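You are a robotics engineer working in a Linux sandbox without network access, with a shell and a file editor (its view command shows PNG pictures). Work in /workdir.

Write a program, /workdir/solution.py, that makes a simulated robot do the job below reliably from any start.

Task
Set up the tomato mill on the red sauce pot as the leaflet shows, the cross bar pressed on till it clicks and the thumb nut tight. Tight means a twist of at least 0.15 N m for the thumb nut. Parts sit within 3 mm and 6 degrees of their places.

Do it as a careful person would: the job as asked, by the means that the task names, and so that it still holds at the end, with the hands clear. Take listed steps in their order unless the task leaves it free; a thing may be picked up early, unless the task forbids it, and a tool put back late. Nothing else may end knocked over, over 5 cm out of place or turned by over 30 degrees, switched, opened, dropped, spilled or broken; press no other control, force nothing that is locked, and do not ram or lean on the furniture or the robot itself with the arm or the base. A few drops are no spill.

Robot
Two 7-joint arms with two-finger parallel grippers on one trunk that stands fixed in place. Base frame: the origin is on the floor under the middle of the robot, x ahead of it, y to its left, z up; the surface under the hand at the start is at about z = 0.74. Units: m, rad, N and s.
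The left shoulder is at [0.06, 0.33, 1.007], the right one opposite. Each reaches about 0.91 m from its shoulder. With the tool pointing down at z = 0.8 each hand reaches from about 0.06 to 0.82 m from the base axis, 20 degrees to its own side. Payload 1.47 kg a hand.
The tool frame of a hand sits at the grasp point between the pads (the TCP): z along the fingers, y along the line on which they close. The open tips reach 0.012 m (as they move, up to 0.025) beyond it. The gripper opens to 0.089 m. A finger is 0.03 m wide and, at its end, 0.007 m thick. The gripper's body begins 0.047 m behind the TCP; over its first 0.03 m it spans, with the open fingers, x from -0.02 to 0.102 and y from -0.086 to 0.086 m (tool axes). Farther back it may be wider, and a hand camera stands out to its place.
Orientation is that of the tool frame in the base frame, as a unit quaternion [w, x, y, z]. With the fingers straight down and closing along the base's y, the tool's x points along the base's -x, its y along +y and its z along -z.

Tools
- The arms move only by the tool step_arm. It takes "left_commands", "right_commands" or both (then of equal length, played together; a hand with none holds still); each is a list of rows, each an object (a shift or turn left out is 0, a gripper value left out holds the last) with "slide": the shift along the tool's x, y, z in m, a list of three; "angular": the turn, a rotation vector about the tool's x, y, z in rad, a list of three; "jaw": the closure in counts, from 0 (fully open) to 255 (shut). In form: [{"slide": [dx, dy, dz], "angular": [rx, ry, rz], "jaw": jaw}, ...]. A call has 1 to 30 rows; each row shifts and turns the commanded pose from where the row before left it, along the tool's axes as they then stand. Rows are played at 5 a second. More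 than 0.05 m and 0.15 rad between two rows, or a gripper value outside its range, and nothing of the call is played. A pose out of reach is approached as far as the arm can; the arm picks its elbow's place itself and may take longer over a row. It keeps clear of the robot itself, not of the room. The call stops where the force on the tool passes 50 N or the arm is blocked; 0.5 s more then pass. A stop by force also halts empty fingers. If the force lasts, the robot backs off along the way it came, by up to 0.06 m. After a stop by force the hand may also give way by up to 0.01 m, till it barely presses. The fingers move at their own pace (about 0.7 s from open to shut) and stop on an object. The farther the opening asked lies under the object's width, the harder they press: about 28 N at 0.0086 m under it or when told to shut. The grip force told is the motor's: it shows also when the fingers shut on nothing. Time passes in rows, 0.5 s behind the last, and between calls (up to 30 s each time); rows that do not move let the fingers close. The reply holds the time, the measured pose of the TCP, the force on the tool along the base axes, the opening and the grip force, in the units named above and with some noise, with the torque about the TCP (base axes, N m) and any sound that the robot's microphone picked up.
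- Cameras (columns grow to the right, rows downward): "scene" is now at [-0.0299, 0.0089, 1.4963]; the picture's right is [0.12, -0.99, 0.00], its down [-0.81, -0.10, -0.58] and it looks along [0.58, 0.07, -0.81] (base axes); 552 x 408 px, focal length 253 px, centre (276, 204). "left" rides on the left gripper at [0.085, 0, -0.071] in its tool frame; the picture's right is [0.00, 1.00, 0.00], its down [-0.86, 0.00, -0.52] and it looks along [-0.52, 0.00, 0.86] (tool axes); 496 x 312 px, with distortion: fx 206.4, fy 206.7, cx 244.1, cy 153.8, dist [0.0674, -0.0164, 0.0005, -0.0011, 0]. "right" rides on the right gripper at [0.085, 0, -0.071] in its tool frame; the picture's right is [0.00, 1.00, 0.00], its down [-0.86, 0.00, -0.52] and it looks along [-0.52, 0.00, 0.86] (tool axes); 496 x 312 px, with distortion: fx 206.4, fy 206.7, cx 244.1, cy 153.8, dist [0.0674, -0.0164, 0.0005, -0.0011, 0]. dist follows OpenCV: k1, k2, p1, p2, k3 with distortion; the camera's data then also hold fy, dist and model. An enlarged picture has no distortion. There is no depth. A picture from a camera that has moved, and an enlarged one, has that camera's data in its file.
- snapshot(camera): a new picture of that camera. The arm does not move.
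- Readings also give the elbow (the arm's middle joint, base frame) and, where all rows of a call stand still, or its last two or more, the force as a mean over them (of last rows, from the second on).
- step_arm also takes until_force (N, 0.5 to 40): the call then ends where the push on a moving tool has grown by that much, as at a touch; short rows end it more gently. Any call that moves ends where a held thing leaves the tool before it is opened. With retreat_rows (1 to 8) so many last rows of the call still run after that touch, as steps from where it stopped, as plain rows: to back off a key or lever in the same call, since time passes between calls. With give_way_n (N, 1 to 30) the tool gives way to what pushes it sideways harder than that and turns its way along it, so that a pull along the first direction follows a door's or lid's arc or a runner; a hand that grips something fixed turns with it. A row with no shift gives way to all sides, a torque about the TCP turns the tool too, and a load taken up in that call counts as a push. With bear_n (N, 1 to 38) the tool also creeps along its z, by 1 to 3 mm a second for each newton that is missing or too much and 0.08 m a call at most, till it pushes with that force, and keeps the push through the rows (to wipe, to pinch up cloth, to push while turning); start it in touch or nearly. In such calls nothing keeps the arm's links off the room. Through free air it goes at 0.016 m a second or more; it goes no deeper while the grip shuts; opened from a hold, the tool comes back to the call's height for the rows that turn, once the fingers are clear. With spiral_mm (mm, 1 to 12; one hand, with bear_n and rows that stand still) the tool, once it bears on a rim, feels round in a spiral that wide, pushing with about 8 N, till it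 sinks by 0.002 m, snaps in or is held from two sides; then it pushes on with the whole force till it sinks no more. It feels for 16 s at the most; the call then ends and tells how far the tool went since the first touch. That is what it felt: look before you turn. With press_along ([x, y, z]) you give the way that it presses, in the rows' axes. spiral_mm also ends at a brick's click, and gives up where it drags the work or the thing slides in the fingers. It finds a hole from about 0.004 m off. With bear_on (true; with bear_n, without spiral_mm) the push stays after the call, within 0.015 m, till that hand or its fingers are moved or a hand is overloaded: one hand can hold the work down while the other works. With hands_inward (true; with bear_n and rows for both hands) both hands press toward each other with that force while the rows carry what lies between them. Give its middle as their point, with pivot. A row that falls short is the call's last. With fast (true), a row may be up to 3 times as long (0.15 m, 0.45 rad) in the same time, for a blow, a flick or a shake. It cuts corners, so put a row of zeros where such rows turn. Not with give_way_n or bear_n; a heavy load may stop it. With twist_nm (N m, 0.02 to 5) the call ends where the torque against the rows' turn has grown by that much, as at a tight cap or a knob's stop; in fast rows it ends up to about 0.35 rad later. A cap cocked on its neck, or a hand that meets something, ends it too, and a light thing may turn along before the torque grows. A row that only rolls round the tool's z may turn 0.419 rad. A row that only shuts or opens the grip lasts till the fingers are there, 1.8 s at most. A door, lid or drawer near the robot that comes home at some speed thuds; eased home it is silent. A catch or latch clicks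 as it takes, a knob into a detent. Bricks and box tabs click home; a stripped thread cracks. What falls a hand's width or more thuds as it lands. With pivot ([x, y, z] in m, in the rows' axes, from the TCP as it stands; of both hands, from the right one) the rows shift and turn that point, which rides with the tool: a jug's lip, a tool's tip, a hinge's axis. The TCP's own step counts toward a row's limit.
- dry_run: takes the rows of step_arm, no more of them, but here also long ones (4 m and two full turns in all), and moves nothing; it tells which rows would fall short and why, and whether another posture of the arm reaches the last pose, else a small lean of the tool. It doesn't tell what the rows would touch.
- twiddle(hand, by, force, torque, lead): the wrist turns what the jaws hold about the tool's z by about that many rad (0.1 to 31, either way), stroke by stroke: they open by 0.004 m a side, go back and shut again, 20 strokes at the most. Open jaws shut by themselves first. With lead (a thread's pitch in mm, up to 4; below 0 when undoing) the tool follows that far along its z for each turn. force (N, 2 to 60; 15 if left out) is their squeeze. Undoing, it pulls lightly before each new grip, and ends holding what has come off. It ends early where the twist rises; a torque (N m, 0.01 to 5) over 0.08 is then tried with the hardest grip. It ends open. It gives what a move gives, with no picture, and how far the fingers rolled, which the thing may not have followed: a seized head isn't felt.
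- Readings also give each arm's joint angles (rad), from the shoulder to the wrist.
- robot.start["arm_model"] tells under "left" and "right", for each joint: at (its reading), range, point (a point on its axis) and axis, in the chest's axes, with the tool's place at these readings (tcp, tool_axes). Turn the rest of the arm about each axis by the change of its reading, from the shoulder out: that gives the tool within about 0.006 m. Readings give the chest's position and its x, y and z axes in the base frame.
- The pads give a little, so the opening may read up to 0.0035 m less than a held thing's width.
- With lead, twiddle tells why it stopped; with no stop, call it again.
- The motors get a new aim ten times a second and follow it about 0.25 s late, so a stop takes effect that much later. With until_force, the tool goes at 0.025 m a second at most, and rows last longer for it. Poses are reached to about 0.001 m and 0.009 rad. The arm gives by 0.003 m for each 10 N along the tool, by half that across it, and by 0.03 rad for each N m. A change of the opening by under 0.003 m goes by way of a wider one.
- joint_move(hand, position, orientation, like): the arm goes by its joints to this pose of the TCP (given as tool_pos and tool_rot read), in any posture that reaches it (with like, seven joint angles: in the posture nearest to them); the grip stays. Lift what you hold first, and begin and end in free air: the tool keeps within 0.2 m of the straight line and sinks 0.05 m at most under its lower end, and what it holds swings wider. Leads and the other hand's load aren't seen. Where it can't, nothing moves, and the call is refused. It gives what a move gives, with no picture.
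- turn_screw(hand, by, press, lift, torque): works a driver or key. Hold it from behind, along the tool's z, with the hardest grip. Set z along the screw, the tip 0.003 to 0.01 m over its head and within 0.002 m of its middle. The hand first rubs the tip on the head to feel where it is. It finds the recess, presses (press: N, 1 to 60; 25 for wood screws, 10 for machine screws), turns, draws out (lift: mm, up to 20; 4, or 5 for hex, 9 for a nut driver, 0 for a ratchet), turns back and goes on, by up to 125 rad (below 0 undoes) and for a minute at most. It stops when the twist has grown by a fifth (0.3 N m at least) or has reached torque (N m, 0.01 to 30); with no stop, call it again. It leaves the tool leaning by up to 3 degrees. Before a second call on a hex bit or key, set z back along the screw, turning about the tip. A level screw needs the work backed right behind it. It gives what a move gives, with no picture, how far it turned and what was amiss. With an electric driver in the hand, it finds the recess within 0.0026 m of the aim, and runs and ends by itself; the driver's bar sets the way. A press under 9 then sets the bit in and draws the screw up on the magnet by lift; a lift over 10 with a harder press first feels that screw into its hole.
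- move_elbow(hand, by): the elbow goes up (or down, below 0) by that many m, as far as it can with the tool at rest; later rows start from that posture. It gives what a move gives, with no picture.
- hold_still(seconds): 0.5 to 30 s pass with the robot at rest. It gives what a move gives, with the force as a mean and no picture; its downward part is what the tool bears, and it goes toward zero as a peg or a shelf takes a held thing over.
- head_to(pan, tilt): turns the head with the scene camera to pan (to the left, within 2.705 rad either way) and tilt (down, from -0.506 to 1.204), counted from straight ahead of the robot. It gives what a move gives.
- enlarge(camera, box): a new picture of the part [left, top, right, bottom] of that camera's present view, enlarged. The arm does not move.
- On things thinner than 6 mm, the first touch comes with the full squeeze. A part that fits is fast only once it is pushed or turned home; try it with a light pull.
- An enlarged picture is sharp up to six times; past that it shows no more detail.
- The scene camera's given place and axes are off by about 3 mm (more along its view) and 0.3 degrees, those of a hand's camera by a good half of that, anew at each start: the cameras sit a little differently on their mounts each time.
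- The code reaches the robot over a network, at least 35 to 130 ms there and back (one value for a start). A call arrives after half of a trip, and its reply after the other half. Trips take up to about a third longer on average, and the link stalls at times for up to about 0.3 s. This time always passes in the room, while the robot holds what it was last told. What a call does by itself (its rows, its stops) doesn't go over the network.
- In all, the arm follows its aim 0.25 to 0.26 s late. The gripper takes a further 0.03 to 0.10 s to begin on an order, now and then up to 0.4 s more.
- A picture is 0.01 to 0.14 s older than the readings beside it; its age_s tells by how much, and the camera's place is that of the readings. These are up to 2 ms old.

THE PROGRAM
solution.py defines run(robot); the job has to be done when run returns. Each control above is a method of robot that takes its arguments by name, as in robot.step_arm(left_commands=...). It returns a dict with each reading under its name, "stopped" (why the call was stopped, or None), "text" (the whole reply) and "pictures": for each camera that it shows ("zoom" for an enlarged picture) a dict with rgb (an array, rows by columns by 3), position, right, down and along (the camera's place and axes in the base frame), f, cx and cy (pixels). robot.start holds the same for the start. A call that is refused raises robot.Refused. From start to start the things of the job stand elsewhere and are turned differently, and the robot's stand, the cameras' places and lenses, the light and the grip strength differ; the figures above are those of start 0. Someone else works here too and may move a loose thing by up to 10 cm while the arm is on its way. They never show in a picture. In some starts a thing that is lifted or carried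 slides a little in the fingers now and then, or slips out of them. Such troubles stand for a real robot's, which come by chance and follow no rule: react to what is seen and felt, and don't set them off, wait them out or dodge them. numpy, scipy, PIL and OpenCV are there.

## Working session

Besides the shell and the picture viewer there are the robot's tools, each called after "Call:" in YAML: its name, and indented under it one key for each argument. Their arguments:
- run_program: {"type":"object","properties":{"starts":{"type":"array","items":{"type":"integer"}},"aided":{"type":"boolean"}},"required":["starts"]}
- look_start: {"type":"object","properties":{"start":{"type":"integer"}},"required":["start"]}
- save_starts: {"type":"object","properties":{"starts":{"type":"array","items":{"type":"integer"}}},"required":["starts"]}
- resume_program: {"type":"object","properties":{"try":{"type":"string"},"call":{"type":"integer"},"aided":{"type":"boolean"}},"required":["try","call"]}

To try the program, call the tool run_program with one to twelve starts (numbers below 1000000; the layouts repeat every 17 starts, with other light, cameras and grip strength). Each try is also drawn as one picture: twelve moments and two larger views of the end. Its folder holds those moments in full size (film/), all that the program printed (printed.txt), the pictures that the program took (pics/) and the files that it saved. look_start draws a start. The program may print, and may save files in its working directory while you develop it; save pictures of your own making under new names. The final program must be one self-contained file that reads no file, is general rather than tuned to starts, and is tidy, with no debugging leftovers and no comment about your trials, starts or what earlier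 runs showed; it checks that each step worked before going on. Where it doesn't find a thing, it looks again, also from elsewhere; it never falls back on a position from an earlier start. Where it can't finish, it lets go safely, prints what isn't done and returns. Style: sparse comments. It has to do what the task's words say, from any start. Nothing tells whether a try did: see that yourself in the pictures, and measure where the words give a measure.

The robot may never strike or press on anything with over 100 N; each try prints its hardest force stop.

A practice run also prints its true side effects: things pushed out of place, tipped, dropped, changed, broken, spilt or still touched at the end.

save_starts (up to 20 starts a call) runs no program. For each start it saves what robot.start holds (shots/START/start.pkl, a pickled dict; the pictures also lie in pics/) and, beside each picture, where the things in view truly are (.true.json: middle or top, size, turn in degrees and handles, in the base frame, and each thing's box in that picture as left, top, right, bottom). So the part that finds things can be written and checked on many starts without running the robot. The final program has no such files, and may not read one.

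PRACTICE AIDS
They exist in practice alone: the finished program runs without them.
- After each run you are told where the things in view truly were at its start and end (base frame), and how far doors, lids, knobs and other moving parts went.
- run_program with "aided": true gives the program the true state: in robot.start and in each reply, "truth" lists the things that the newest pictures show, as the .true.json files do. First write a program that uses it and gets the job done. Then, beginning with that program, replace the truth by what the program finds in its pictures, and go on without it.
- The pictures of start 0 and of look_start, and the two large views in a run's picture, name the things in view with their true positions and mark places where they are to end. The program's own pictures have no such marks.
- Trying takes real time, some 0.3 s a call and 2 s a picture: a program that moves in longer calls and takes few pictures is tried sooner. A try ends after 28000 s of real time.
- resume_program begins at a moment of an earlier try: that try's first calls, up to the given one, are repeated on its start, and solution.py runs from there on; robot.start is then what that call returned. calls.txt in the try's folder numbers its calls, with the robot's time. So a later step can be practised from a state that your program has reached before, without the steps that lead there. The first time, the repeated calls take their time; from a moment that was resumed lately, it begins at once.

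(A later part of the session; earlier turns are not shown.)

View /workdir/pics/a.png

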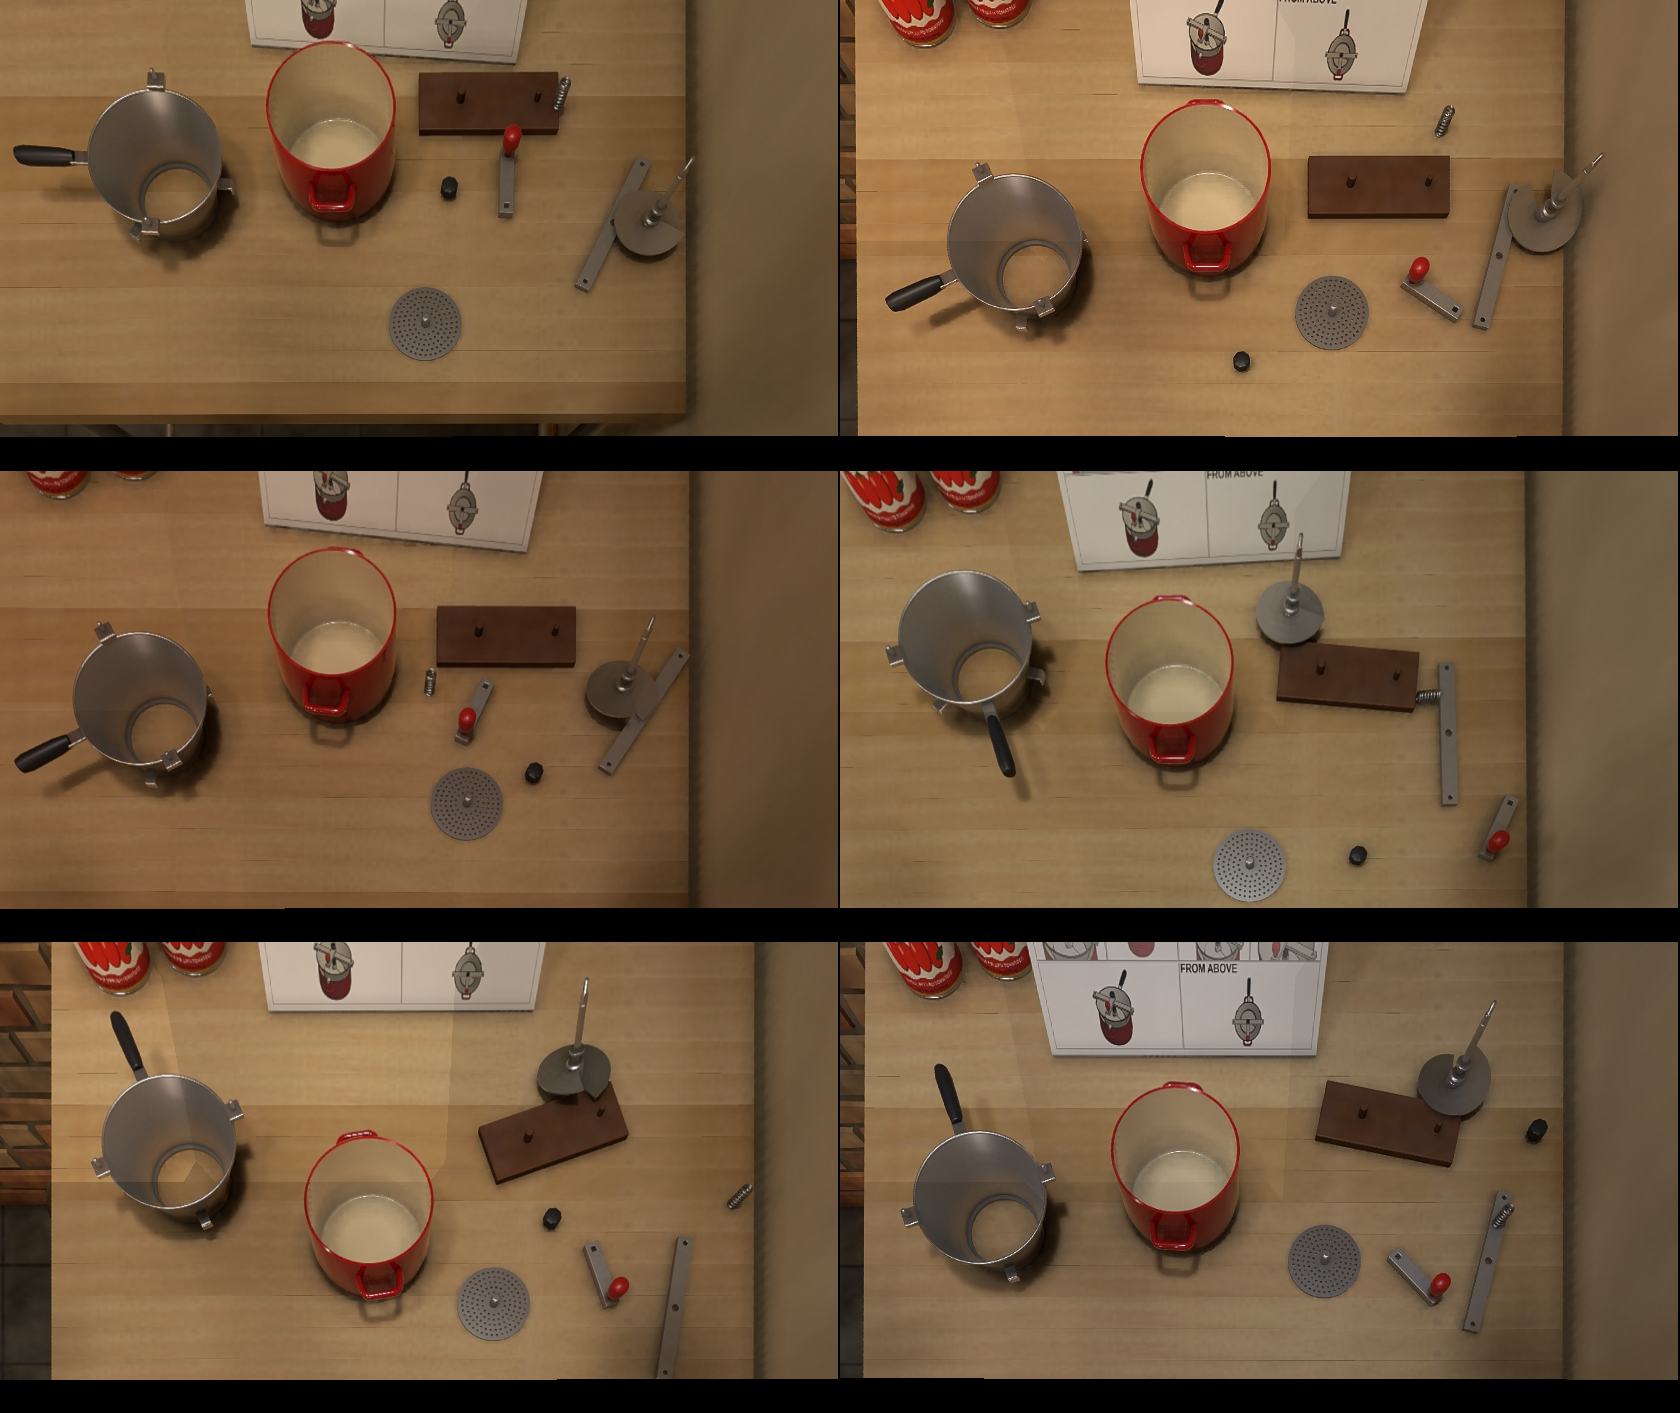

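```bash
cd /workdir; ls; ls dev; wc -l dev/*.py; ls runs
```

```text
dev
pics
runs
shots
solution.py
start0
base.py
bowl0.npy
exp.py
he_left0.npy
he_right0.npy
kin.py
m1.py
m2.py
m3.py
m4.py
m5.py
mont.py
run1.py
sv.py
vis.py
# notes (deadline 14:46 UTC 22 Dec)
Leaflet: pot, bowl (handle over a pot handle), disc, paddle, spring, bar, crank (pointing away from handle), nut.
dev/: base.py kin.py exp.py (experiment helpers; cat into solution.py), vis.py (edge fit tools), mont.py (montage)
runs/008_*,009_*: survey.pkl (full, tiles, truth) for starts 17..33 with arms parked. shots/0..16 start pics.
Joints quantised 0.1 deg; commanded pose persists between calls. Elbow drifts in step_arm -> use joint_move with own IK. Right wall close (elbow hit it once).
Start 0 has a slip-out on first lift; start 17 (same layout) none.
Physics (start 17): spiral_mm drags the bowl on the pot (>3 mm!) -> avoid. paddle seats at 0.811 (top 0.931). spring 0.854-0.887, slides on easily.
bar: catches on shaft shoulder (0.906) if >0.65 mm off -> peck search works; pins round-topped, yield to F_xy and Mz -> 'heard: snap' at 4-5 N, seat 0.888-0.896. Grip slips at ~16 N push.
resume replays are not deterministic. Slides of 3-5 mm happen; bar fell once.
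   79 dev/base.py
  219 dev/exp.py
   37 dev/kin.py
   22 dev/m1.py
   39 dev/m2.py
   31 dev/m3.py
   11 dev/m4.py
   13 dev/m5.py
   13 dev/mont.py
   27 dev/run1.py
   13 dev/sv.py
   73 dev/vis.py
  577 total
002_start0
003_start0
004_start0
005_start0
006_start0
007_start0
007_start17
008_start17
008_start18
008_start19
008_start20
008_start21
008_start22
009_start23
009_start24
009_start25
009_start26
009_start27
009_start28
009_start29
009_start30
009_start31
009_start32
009_start33
010_start17
011_start17
012_start17
013_start17
014_start17
015_start17
016_start17
017_start17
018_start17
019_start17
020_start17
021_start29
022_start29
```

```bash
cd /workdir; cat dev/base.py dev/kin.py dev/vis.py dev/sv.py
```

```text
import numpy as np, cv2, pickle
from scipy.spatial.transform import Rotation as Rot

def q2R(q): return Rot.from_quat([q[1],q[2],q[3],q[0]]).as_matrix()
def R2q(R):
    q=Rot.from_matrix(R).as_quat(); return [float(q[3]),float(q[0]),float(q[1]),float(q[2])]
def Rz(a): return Rot.from_rotvec([0,0,a]).as_matrix()
def Ry(a): return Rot.from_rotvec([0,a,0]).as_matrix()
def Rx(a): return Rot.from_rotvec([a,0,0]).as_matrix()
DOWN=np.diag([-1.,1.,-1.])
def down(yaw=0.,pitch=0.): return Rz(yaw)@DOWN@Ry(pitch)

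class B:
    def __init__(s,robot):
        s.r=robot; s.last=robot.start; s.n=0
    def pose(s,h): return np.array(s.last[h+'_tool_pos']),q2R(s.last[h+'_tool_rot'])
    def rows(s,p0,R0,p1,R1,step=0.04,ang=0.14):
        rv=Rot.from_matrix(R0.T@R1).as_rotvec(); d=np.array(p1)-p0
        n=max(1,int(np.ceil(max(np.linalg.norm(d)/step,np.linalg.norm(rv)/ang))))
        out=[];R=R0
        for i in range(n):
            out.append({'slide':(R.T@d/n).tolist(),'angular':(rv/n).tolist()}); R=R@Rot.from_rotvec(rv/n).as_matrix()
        return out
    def step(s,h,rows,**k):
        s.last=s.r.step_arm(**{h+'_commands':rows},**k); return s.last
    def go(s,h,p,R=None,jaw=None,step=0.04,**k):
        p0,R0=s.pose(h)
        if R is None: R=R0
        rows=s.rows(p0,R0,p,R,step)
        if jaw is not None: rows[0]['jaw']=jaw
        for i in range(0,len(rows),30):
            o=s.step(h,rows[i:i+30],**k)
            if o['stopped']: print('STOP',o['stopped']); break
        return o
    def save(s,name,o):
        pickle.dump(o,open(name+'.pkl','wb'))
def project(pic,P):
    P=np.atleast_2d(np.array(P,float))-pic['position']
    x=P@pic['right']/(P@pic['along']); y=P@pic['down']/(P@pic['along'])
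    if 'dist' in pic:
        k1,k2,p1,p2,k3=pic['dist']; r2=x*x+y*y; g=1+k1*r2+k2*r2*r2+k3*r2**3
        x,y=x*g+2*p1*x*y+p2*(r2+2*x*x), y*g+p1*(r2+2*y*y)+2*p2*x*y
    return np.c_[pic['f']*x+pic['cx'],pic.get('fy',pic['f'])*y+pic['cy']]
def zoom_at(b,cam,P,half):
    pic=b.r.snapshot(camera=cam)['pictures'][cam]
    u=project(pic,P)[0]; d=(np.array(P)-pic['position'])@pic['along']
    H,W=pic['rgb'].shape[:2]
    hh=half*pic['f']/d; hw=hh*W/H
    box=[int(max(0,u[0]-hw)),int(max(0,u[1]-hh)),int(min(W,u[0]+hw)),int(min(H,u[1]+hh))]
    return b.r.enlarge(camera=cam,box=box)
def cam_at(P,dist,yaw,pitch):
    R=down(yaw,pitch); along=R@np.array([-0.517,0,0.856])
    return np.array(P)-along*dist-R@np.array([0.085,0,-0.071]),R
CAM_T=np.array([0.085,0,-0.071])
def nominal(b,h):
    p,R=b.pose(h); s=dict(rgb=0,f=206.4,fy=206.7,cx=244.1,cy=153.8,dist=[0.0674,-0.0164,0.0005,-0.0011,0])
    a=np.radians(31.13)
    d=dict(s); d.pop('rgb')
    d.update(position=p+R@CAM_T,right=R[:,1],down=R@np.array([-np.cos(a),0,-np.sin(a)]),along=R@np.array([-np.sin(a),0,np.cos(a)]))
    return d
def zoom2(b,h,P,half):
    pic=nominal(b,h)
    u=project(pic,P)[0]; d=(np.array(P)-pic['position'])@pic['along']
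    H,W=312,496
    hh=half*pic['f']/d; hw=hh*W/H
    box=[int(max(0,u[0]-hw)),int(max(0,u[1]-hh)),int(min(W,u[0]+hw)),int(min(H,u[1]+hh))]
    return b.r.enlarge(camera=h,box=box)
def path(b,h,p1,yaw0,yaw1,pitch0,pitch1,still=3):
    p0,R0=b.pose(h); p1=np.array(p1,float)
    n=max(1,int(np.ceil(max(np.linalg.norm(p1-p0)/0.045,np.hypot(yaw1-yaw0,pitch1-pitch0)/0.13))))
    rows=[];p,R=p0,R0
    for i in range(1,n+1):
        t=i/n; pn=p0+(p1-p0)*t; Rn=down(yaw0+(yaw1-yaw0)*t,pitch0+(pitch1-pitch0)*t)
        rows+=b.rows(p,R,pn,Rn,0.049,0.149); p,R=pn,Rn
    rows+=[{}]*still
    for i in range(0,len(rows),30): o=b.step(h,rows[i:i+30])
    pm,Rm=b.pose(h)
    print(h,'err mm',np.round((pm-p1)*1000,1),'mrad',np.round(Rot.from_matrix(Rm@R.T).as_rotvec()*1000,1),o[h+'_joint angles'],o['stopped'],[l for l in o['text'].split('\n') if 'reach' in l])
    return o
class Kin:
    def __init__(s,start,h):
        m=start['arm_model'][h]; c=np.array(start['chest position'])
        s.at=np.array(m['at']); s.lim=np.array(m['range']); s.pt=np.array(m['point'])+c
        s.ax=np.array(m['axis']); s.ax/=np.linalg.norm(s.ax,axis=1)[:,None]
        s.tcp=np.array(m['tcp'])+c; s.R=Rot.from_matrix(np.array(m['tool_axes']).T).as_matrix()
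        s.sh=s.pt[0]; s.sgn=np.sign(s.ax[0,2])
    def fk(s,q):
        R=np.eye(3);t=np.zeros(3);P=[];A=[]
        for i in range(7):
            P.append(R@s.pt[i]+t);A.append(R@s.ax[i])
            Ri=cv2.Rodrigues(s.ax[i]*(q[i]-s.at[i]))[0]
            t=t+R@(s.pt[i]-Ri@s.pt[i]);R=R@Ri
        return R@s.tcp+t,R@s.R,np.array(P),np.array(A)
    def ik(s,p,R,q3=0.):
        p=np.array(p,float)
        w=p-R[:,2]*0.247-s.sh; az=np.arctan2(w[1],w[0])
        wa=(np.arctan2(R[1,0]-R[0,1]*-1*0,R[0,0])-az+np.pi)%(2*np.pi)-np.pi
        q=np.array([s.sgn*az,0.2,q3,1.6,0,1.2,-s.sgn*wa]); free=[0,1,3,4,5,6]
        for it in range(60):
            pc,Rc,P,A=s.fk(q)
            e=np.r_[p-pc,0.3*cv2.Rodrigues(R@Rc.T)[0].ravel()]
            if np.linalg.norm(e)<1e-4:
                return q if np.all((q>s.lim[:,0]+0.03)&(q<s.lim[:,1]-0.03)) and q[3]>0.45 else None
            J=np.vstack([np.cross(A,pc-P).T,0.3*A.T])[:,free]
            d=np.linalg.solve(J.T@J+1e-4*np.eye(6),J.T@e)
            q[free]+=d*min(1,0.4/np.abs(d).max())
        return None
def tool(psi,tilt=0.):
    return down(psi+np.pi,tilt)
def jm(b,h,p,R,q3=0.):
    k=Kin(b.r.start,h); q=k.ik(p,R,q3)
    if q is None: print('no ik',p); return None
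    b.last=o=b.r.joint_move(hand=h,position=[float(x) for x in p],orientation=R2q(R),like=q.tolist())
    pm,Rm=b.pose(h)
    print(h,'jm err mm',np.round((pm-p)*1000,1),'mrad',np.round(Rot.from_matrix(Rm@R.T).as_rotvec()*1000,1),np.round(o[h+'_joint angles']-q,2),o['stopped'],'t',o['t'])
    return o
import numpy as np, cv2, pickle, json, sys
from scipy.spatial.transform import Rotation as Rot
from scipy.optimize import least_squares
def rod(v): return cv2.Rodrigues(np.array(v,float))[0]
class V:
    def __init__(s,pic):
        s.rgb=pic['rgb']; s.p0=np.array(pic['position'],float)
        s.R0=Rot.from_matrix(np.array([pic['right'],pic['down'],pic['along']]).T).as_matrix()
        s.f=pic['f']; s.c=np.array([pic['cx'],pic['cy']]); s.set(np.zeros(6))
        lab=cv2.cvtColor(s.rgb.astype(np.float32)/255,cv2.COLOR_RGB2Lab)*np.float32([1,1.5,1.5])
        s.im=cv2.GaussianBlur(lab,(0,0),0.7)
    def set(s,d): s.p=s.p0+s.R0@d[:3]; s.R=s.R0@rod(d[3:])
    def pr(s,P):
        X=(np.asarray(P)-s.p)@s.R; return s.f*X[...,:2]/X[...,2:]+s.c
    def ray(s,u):
        u=np.asarray(u,float); d=np.concatenate([(u-s.c)/s.f,np.ones(u.shape[:-1]+(1,))],-1)@s.R.T
        return d/np.linalg.norm(d,axis=-1,keepdims=True)
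    def onz(s,u,z):
        d=s.ray(u); return s.p+d*((z-s.p[2])/d[...,2:])
def load(png):
    d=json.load(open(png[:-4]+'.json')); d['rgb']=cv2.imread(png)[...,::-1].copy(); return V(d)
def circle(c,r,n=90,a0=0,a1=2*np.pi):
    a=np.linspace(a0,a1,n,endpoint=False)+(a1-a0)/n/2
    P=np.c_[np.cos(a),np.sin(a),0*a]*r+c; T=np.c_[-np.sin(a),np.cos(a),0*a]
    return np.stack([P,P+1e-4*T],1)
def seg(a,b,n=8):
    a=np.array(a,float);b=np.array(b,float); t=(np.arange(n)+.5)[:,None]/n; P=a+(b-a)*t
    return np.stack([P,P+1e-4*(b-a)/np.linalg.norm(b-a)],1)
def poly(pts,n=4):
    return np.concatenate([seg(pts[i],pts[(i+1)%len(pts)],n) for i in range(len(pts))])
def edges(v,E,rad):
    U=v.pr(E); u=U[:,0]; t=U[:,1]-u; t/=np.linalg.norm(t,axis=1)[:,None]+1e-12; n=np.c_[t[:,1],-t[:,0]]
    s=np.arange(-rad-1,rad+1.01,0.5)
    G=u[:,None,None]+s[None,:,None,None]*n[:,None,None]+np.array([-1.5,0,1.5])[None,None,:,None]*t[:,None,None]
    G=G.astype(np.float32).reshape(len(u),-1,2)
    prof=cv2.remap(v.im,G[...,0],G[...,1],cv2.INTER_LINEAR,borderMode=cv2.BORDER_REPLICATE).reshape(len(u),len(s),3,3).mean(2)
    g=np.linalg.norm(prof[:,2:]-prof[:,:-2],axis=2); s=s[1:-1]
    pk=np.zeros_like(g); pk[:,1:-1]=g[:,1:-1]*((g[:,1:-1]>=g[:,2:])&(g[:,1:-1]>=g[:,:-2]))
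    k=np.clip((np.sqrt(pk)*np.exp(-0.5*(s/(0.8*rad))**2)).argmax(1),1,len(s)-2); i=np.arange(len(u))
    a,b,c=g[i,k-1],g[i,k],g[i,k+1]; off=s[k]+0.25*(a-c)/np.minimum(a-2*b+c,-1e-6)*(pk[i,k]>0)
    H,W=v.im.shape[:2]; ok=(u[:,0]>2)&(u[:,0]<W-3)&(u[:,1]>2)&(u[:,1]<H-3)
    m=pk[i,k]
    return u+off[:,None]*n,n,ok*m/(m+2)
def fit(views,model,x0,rads=(8,5,3,2,2),prior=None,scale=None):
    x=np.array(x0,float)
    for rad in rads:
        obs=[edges(v,model(x,v),rad) for v in views]
        def res(x):
            r=[((v.pr(model(x,v)[:,0])-u)*n).sum(1)*w for v,(u,n,w) in zip(views,obs)]
            if prior: r.append(prior(x))
            return np.concatenate(r)
        o=least_squares(res,x,loss='cauchy',f_scale=max(0.4,rad/6),x_scale='jac',max_nfev=8); x=o.x
    print('rms',np.median(np.abs(o.fun[o.fun!=0])))
    return x
def draw(v,E,sc=2,col=(0,255,0),im=None):
    if im is None: im=cv2.resize(v.rgb[...,::-1],None,fx=sc,fy=sc,interpolation=cv2.INTER_CUBIC).copy()
    for u in v.pr(E[:,0] if E.ndim==3 else E):
        if np.all(np.abs(u)<5000): cv2.circle(im,(int(round((u[0]+.5)*sc-.5)),int(round((u[1]+.5)*sc-.5))),0 if sc<2 else 1,col,-1)
    return im
def sheet(ims,cols,out):
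    H=max(i.shape[0] for i in ims);W=max(i.shape[1] for i in ims)
    ims=[cv2.copyMakeBorder(i,0,H-i.shape[0]+2,0,W-i.shape[1]+2,0) for i in ims]
    while len(ims)%cols: ims.append(np.zeros_like(ims[0]))
    cv2.imwrite(out,np.vstack([np.hstack(ims[i:i+cols]) for i in range(0,len(ims),cols)]))
def Rz(a): return rod([0,0,a])
def tube(E,r,eye,sides=(1,-1)):
    t=E[:,1]-E[:,0]; n=np.cross(t,E[:,0]-eye); n/=np.linalg.norm(n,axis=1)[:,None]
    return np.concatenate([E+s*r*n[:,None] for s in sides])
def tri(vs,us):
    A=0;b=0
    for v,u in zip(vs,us):
        d=v.ray(np.array(u,float)); M=np.eye(3)-np.outer(d,d); A=A+M;b=b+M@v.p
    return np.linalg.solve(A,b)
import pickle,glob,numpy as np,cv2,sys
sys.path.insert(0,'/workdir/dev')
from vis import *
def survey(k):
    return pickle.load(open(glob.glob('/workdir/runs/00[89]_start%d/survey.pkl'%(k+17))[0],'rb'))
def ortho(s,res=0.001,z=0.74,x0=0.2,x1=0.95,y0=-0.72,y1=0.62):
    xs=np.arange(x1,x0,-res); ys=np.arange(y1,y0,-res)
    P=np.stack([*np.meshgrid(xs,ys,indexing='ij'),np.full((len(xs),len(ys)),z)],-1)
    out=np.zeros(P.shape[:2]+(3,),np.uint8); best=np.zeros(P.shape[:2])
    for t in s['tiles']:
        v=V(t); u=v.pr(P).astype(np.float32); w=np.minimum(np.minimum(u[...,0],551-u[...,0]),np.minimum(u[...,1],407-u[...,1]))
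        im=cv2.remap(v.rgb,u[...,0],u[...,1],cv2.INTER_LINEAR); m=w>best; out[m]=im[m]; best[m]=w[m]
    return out
```

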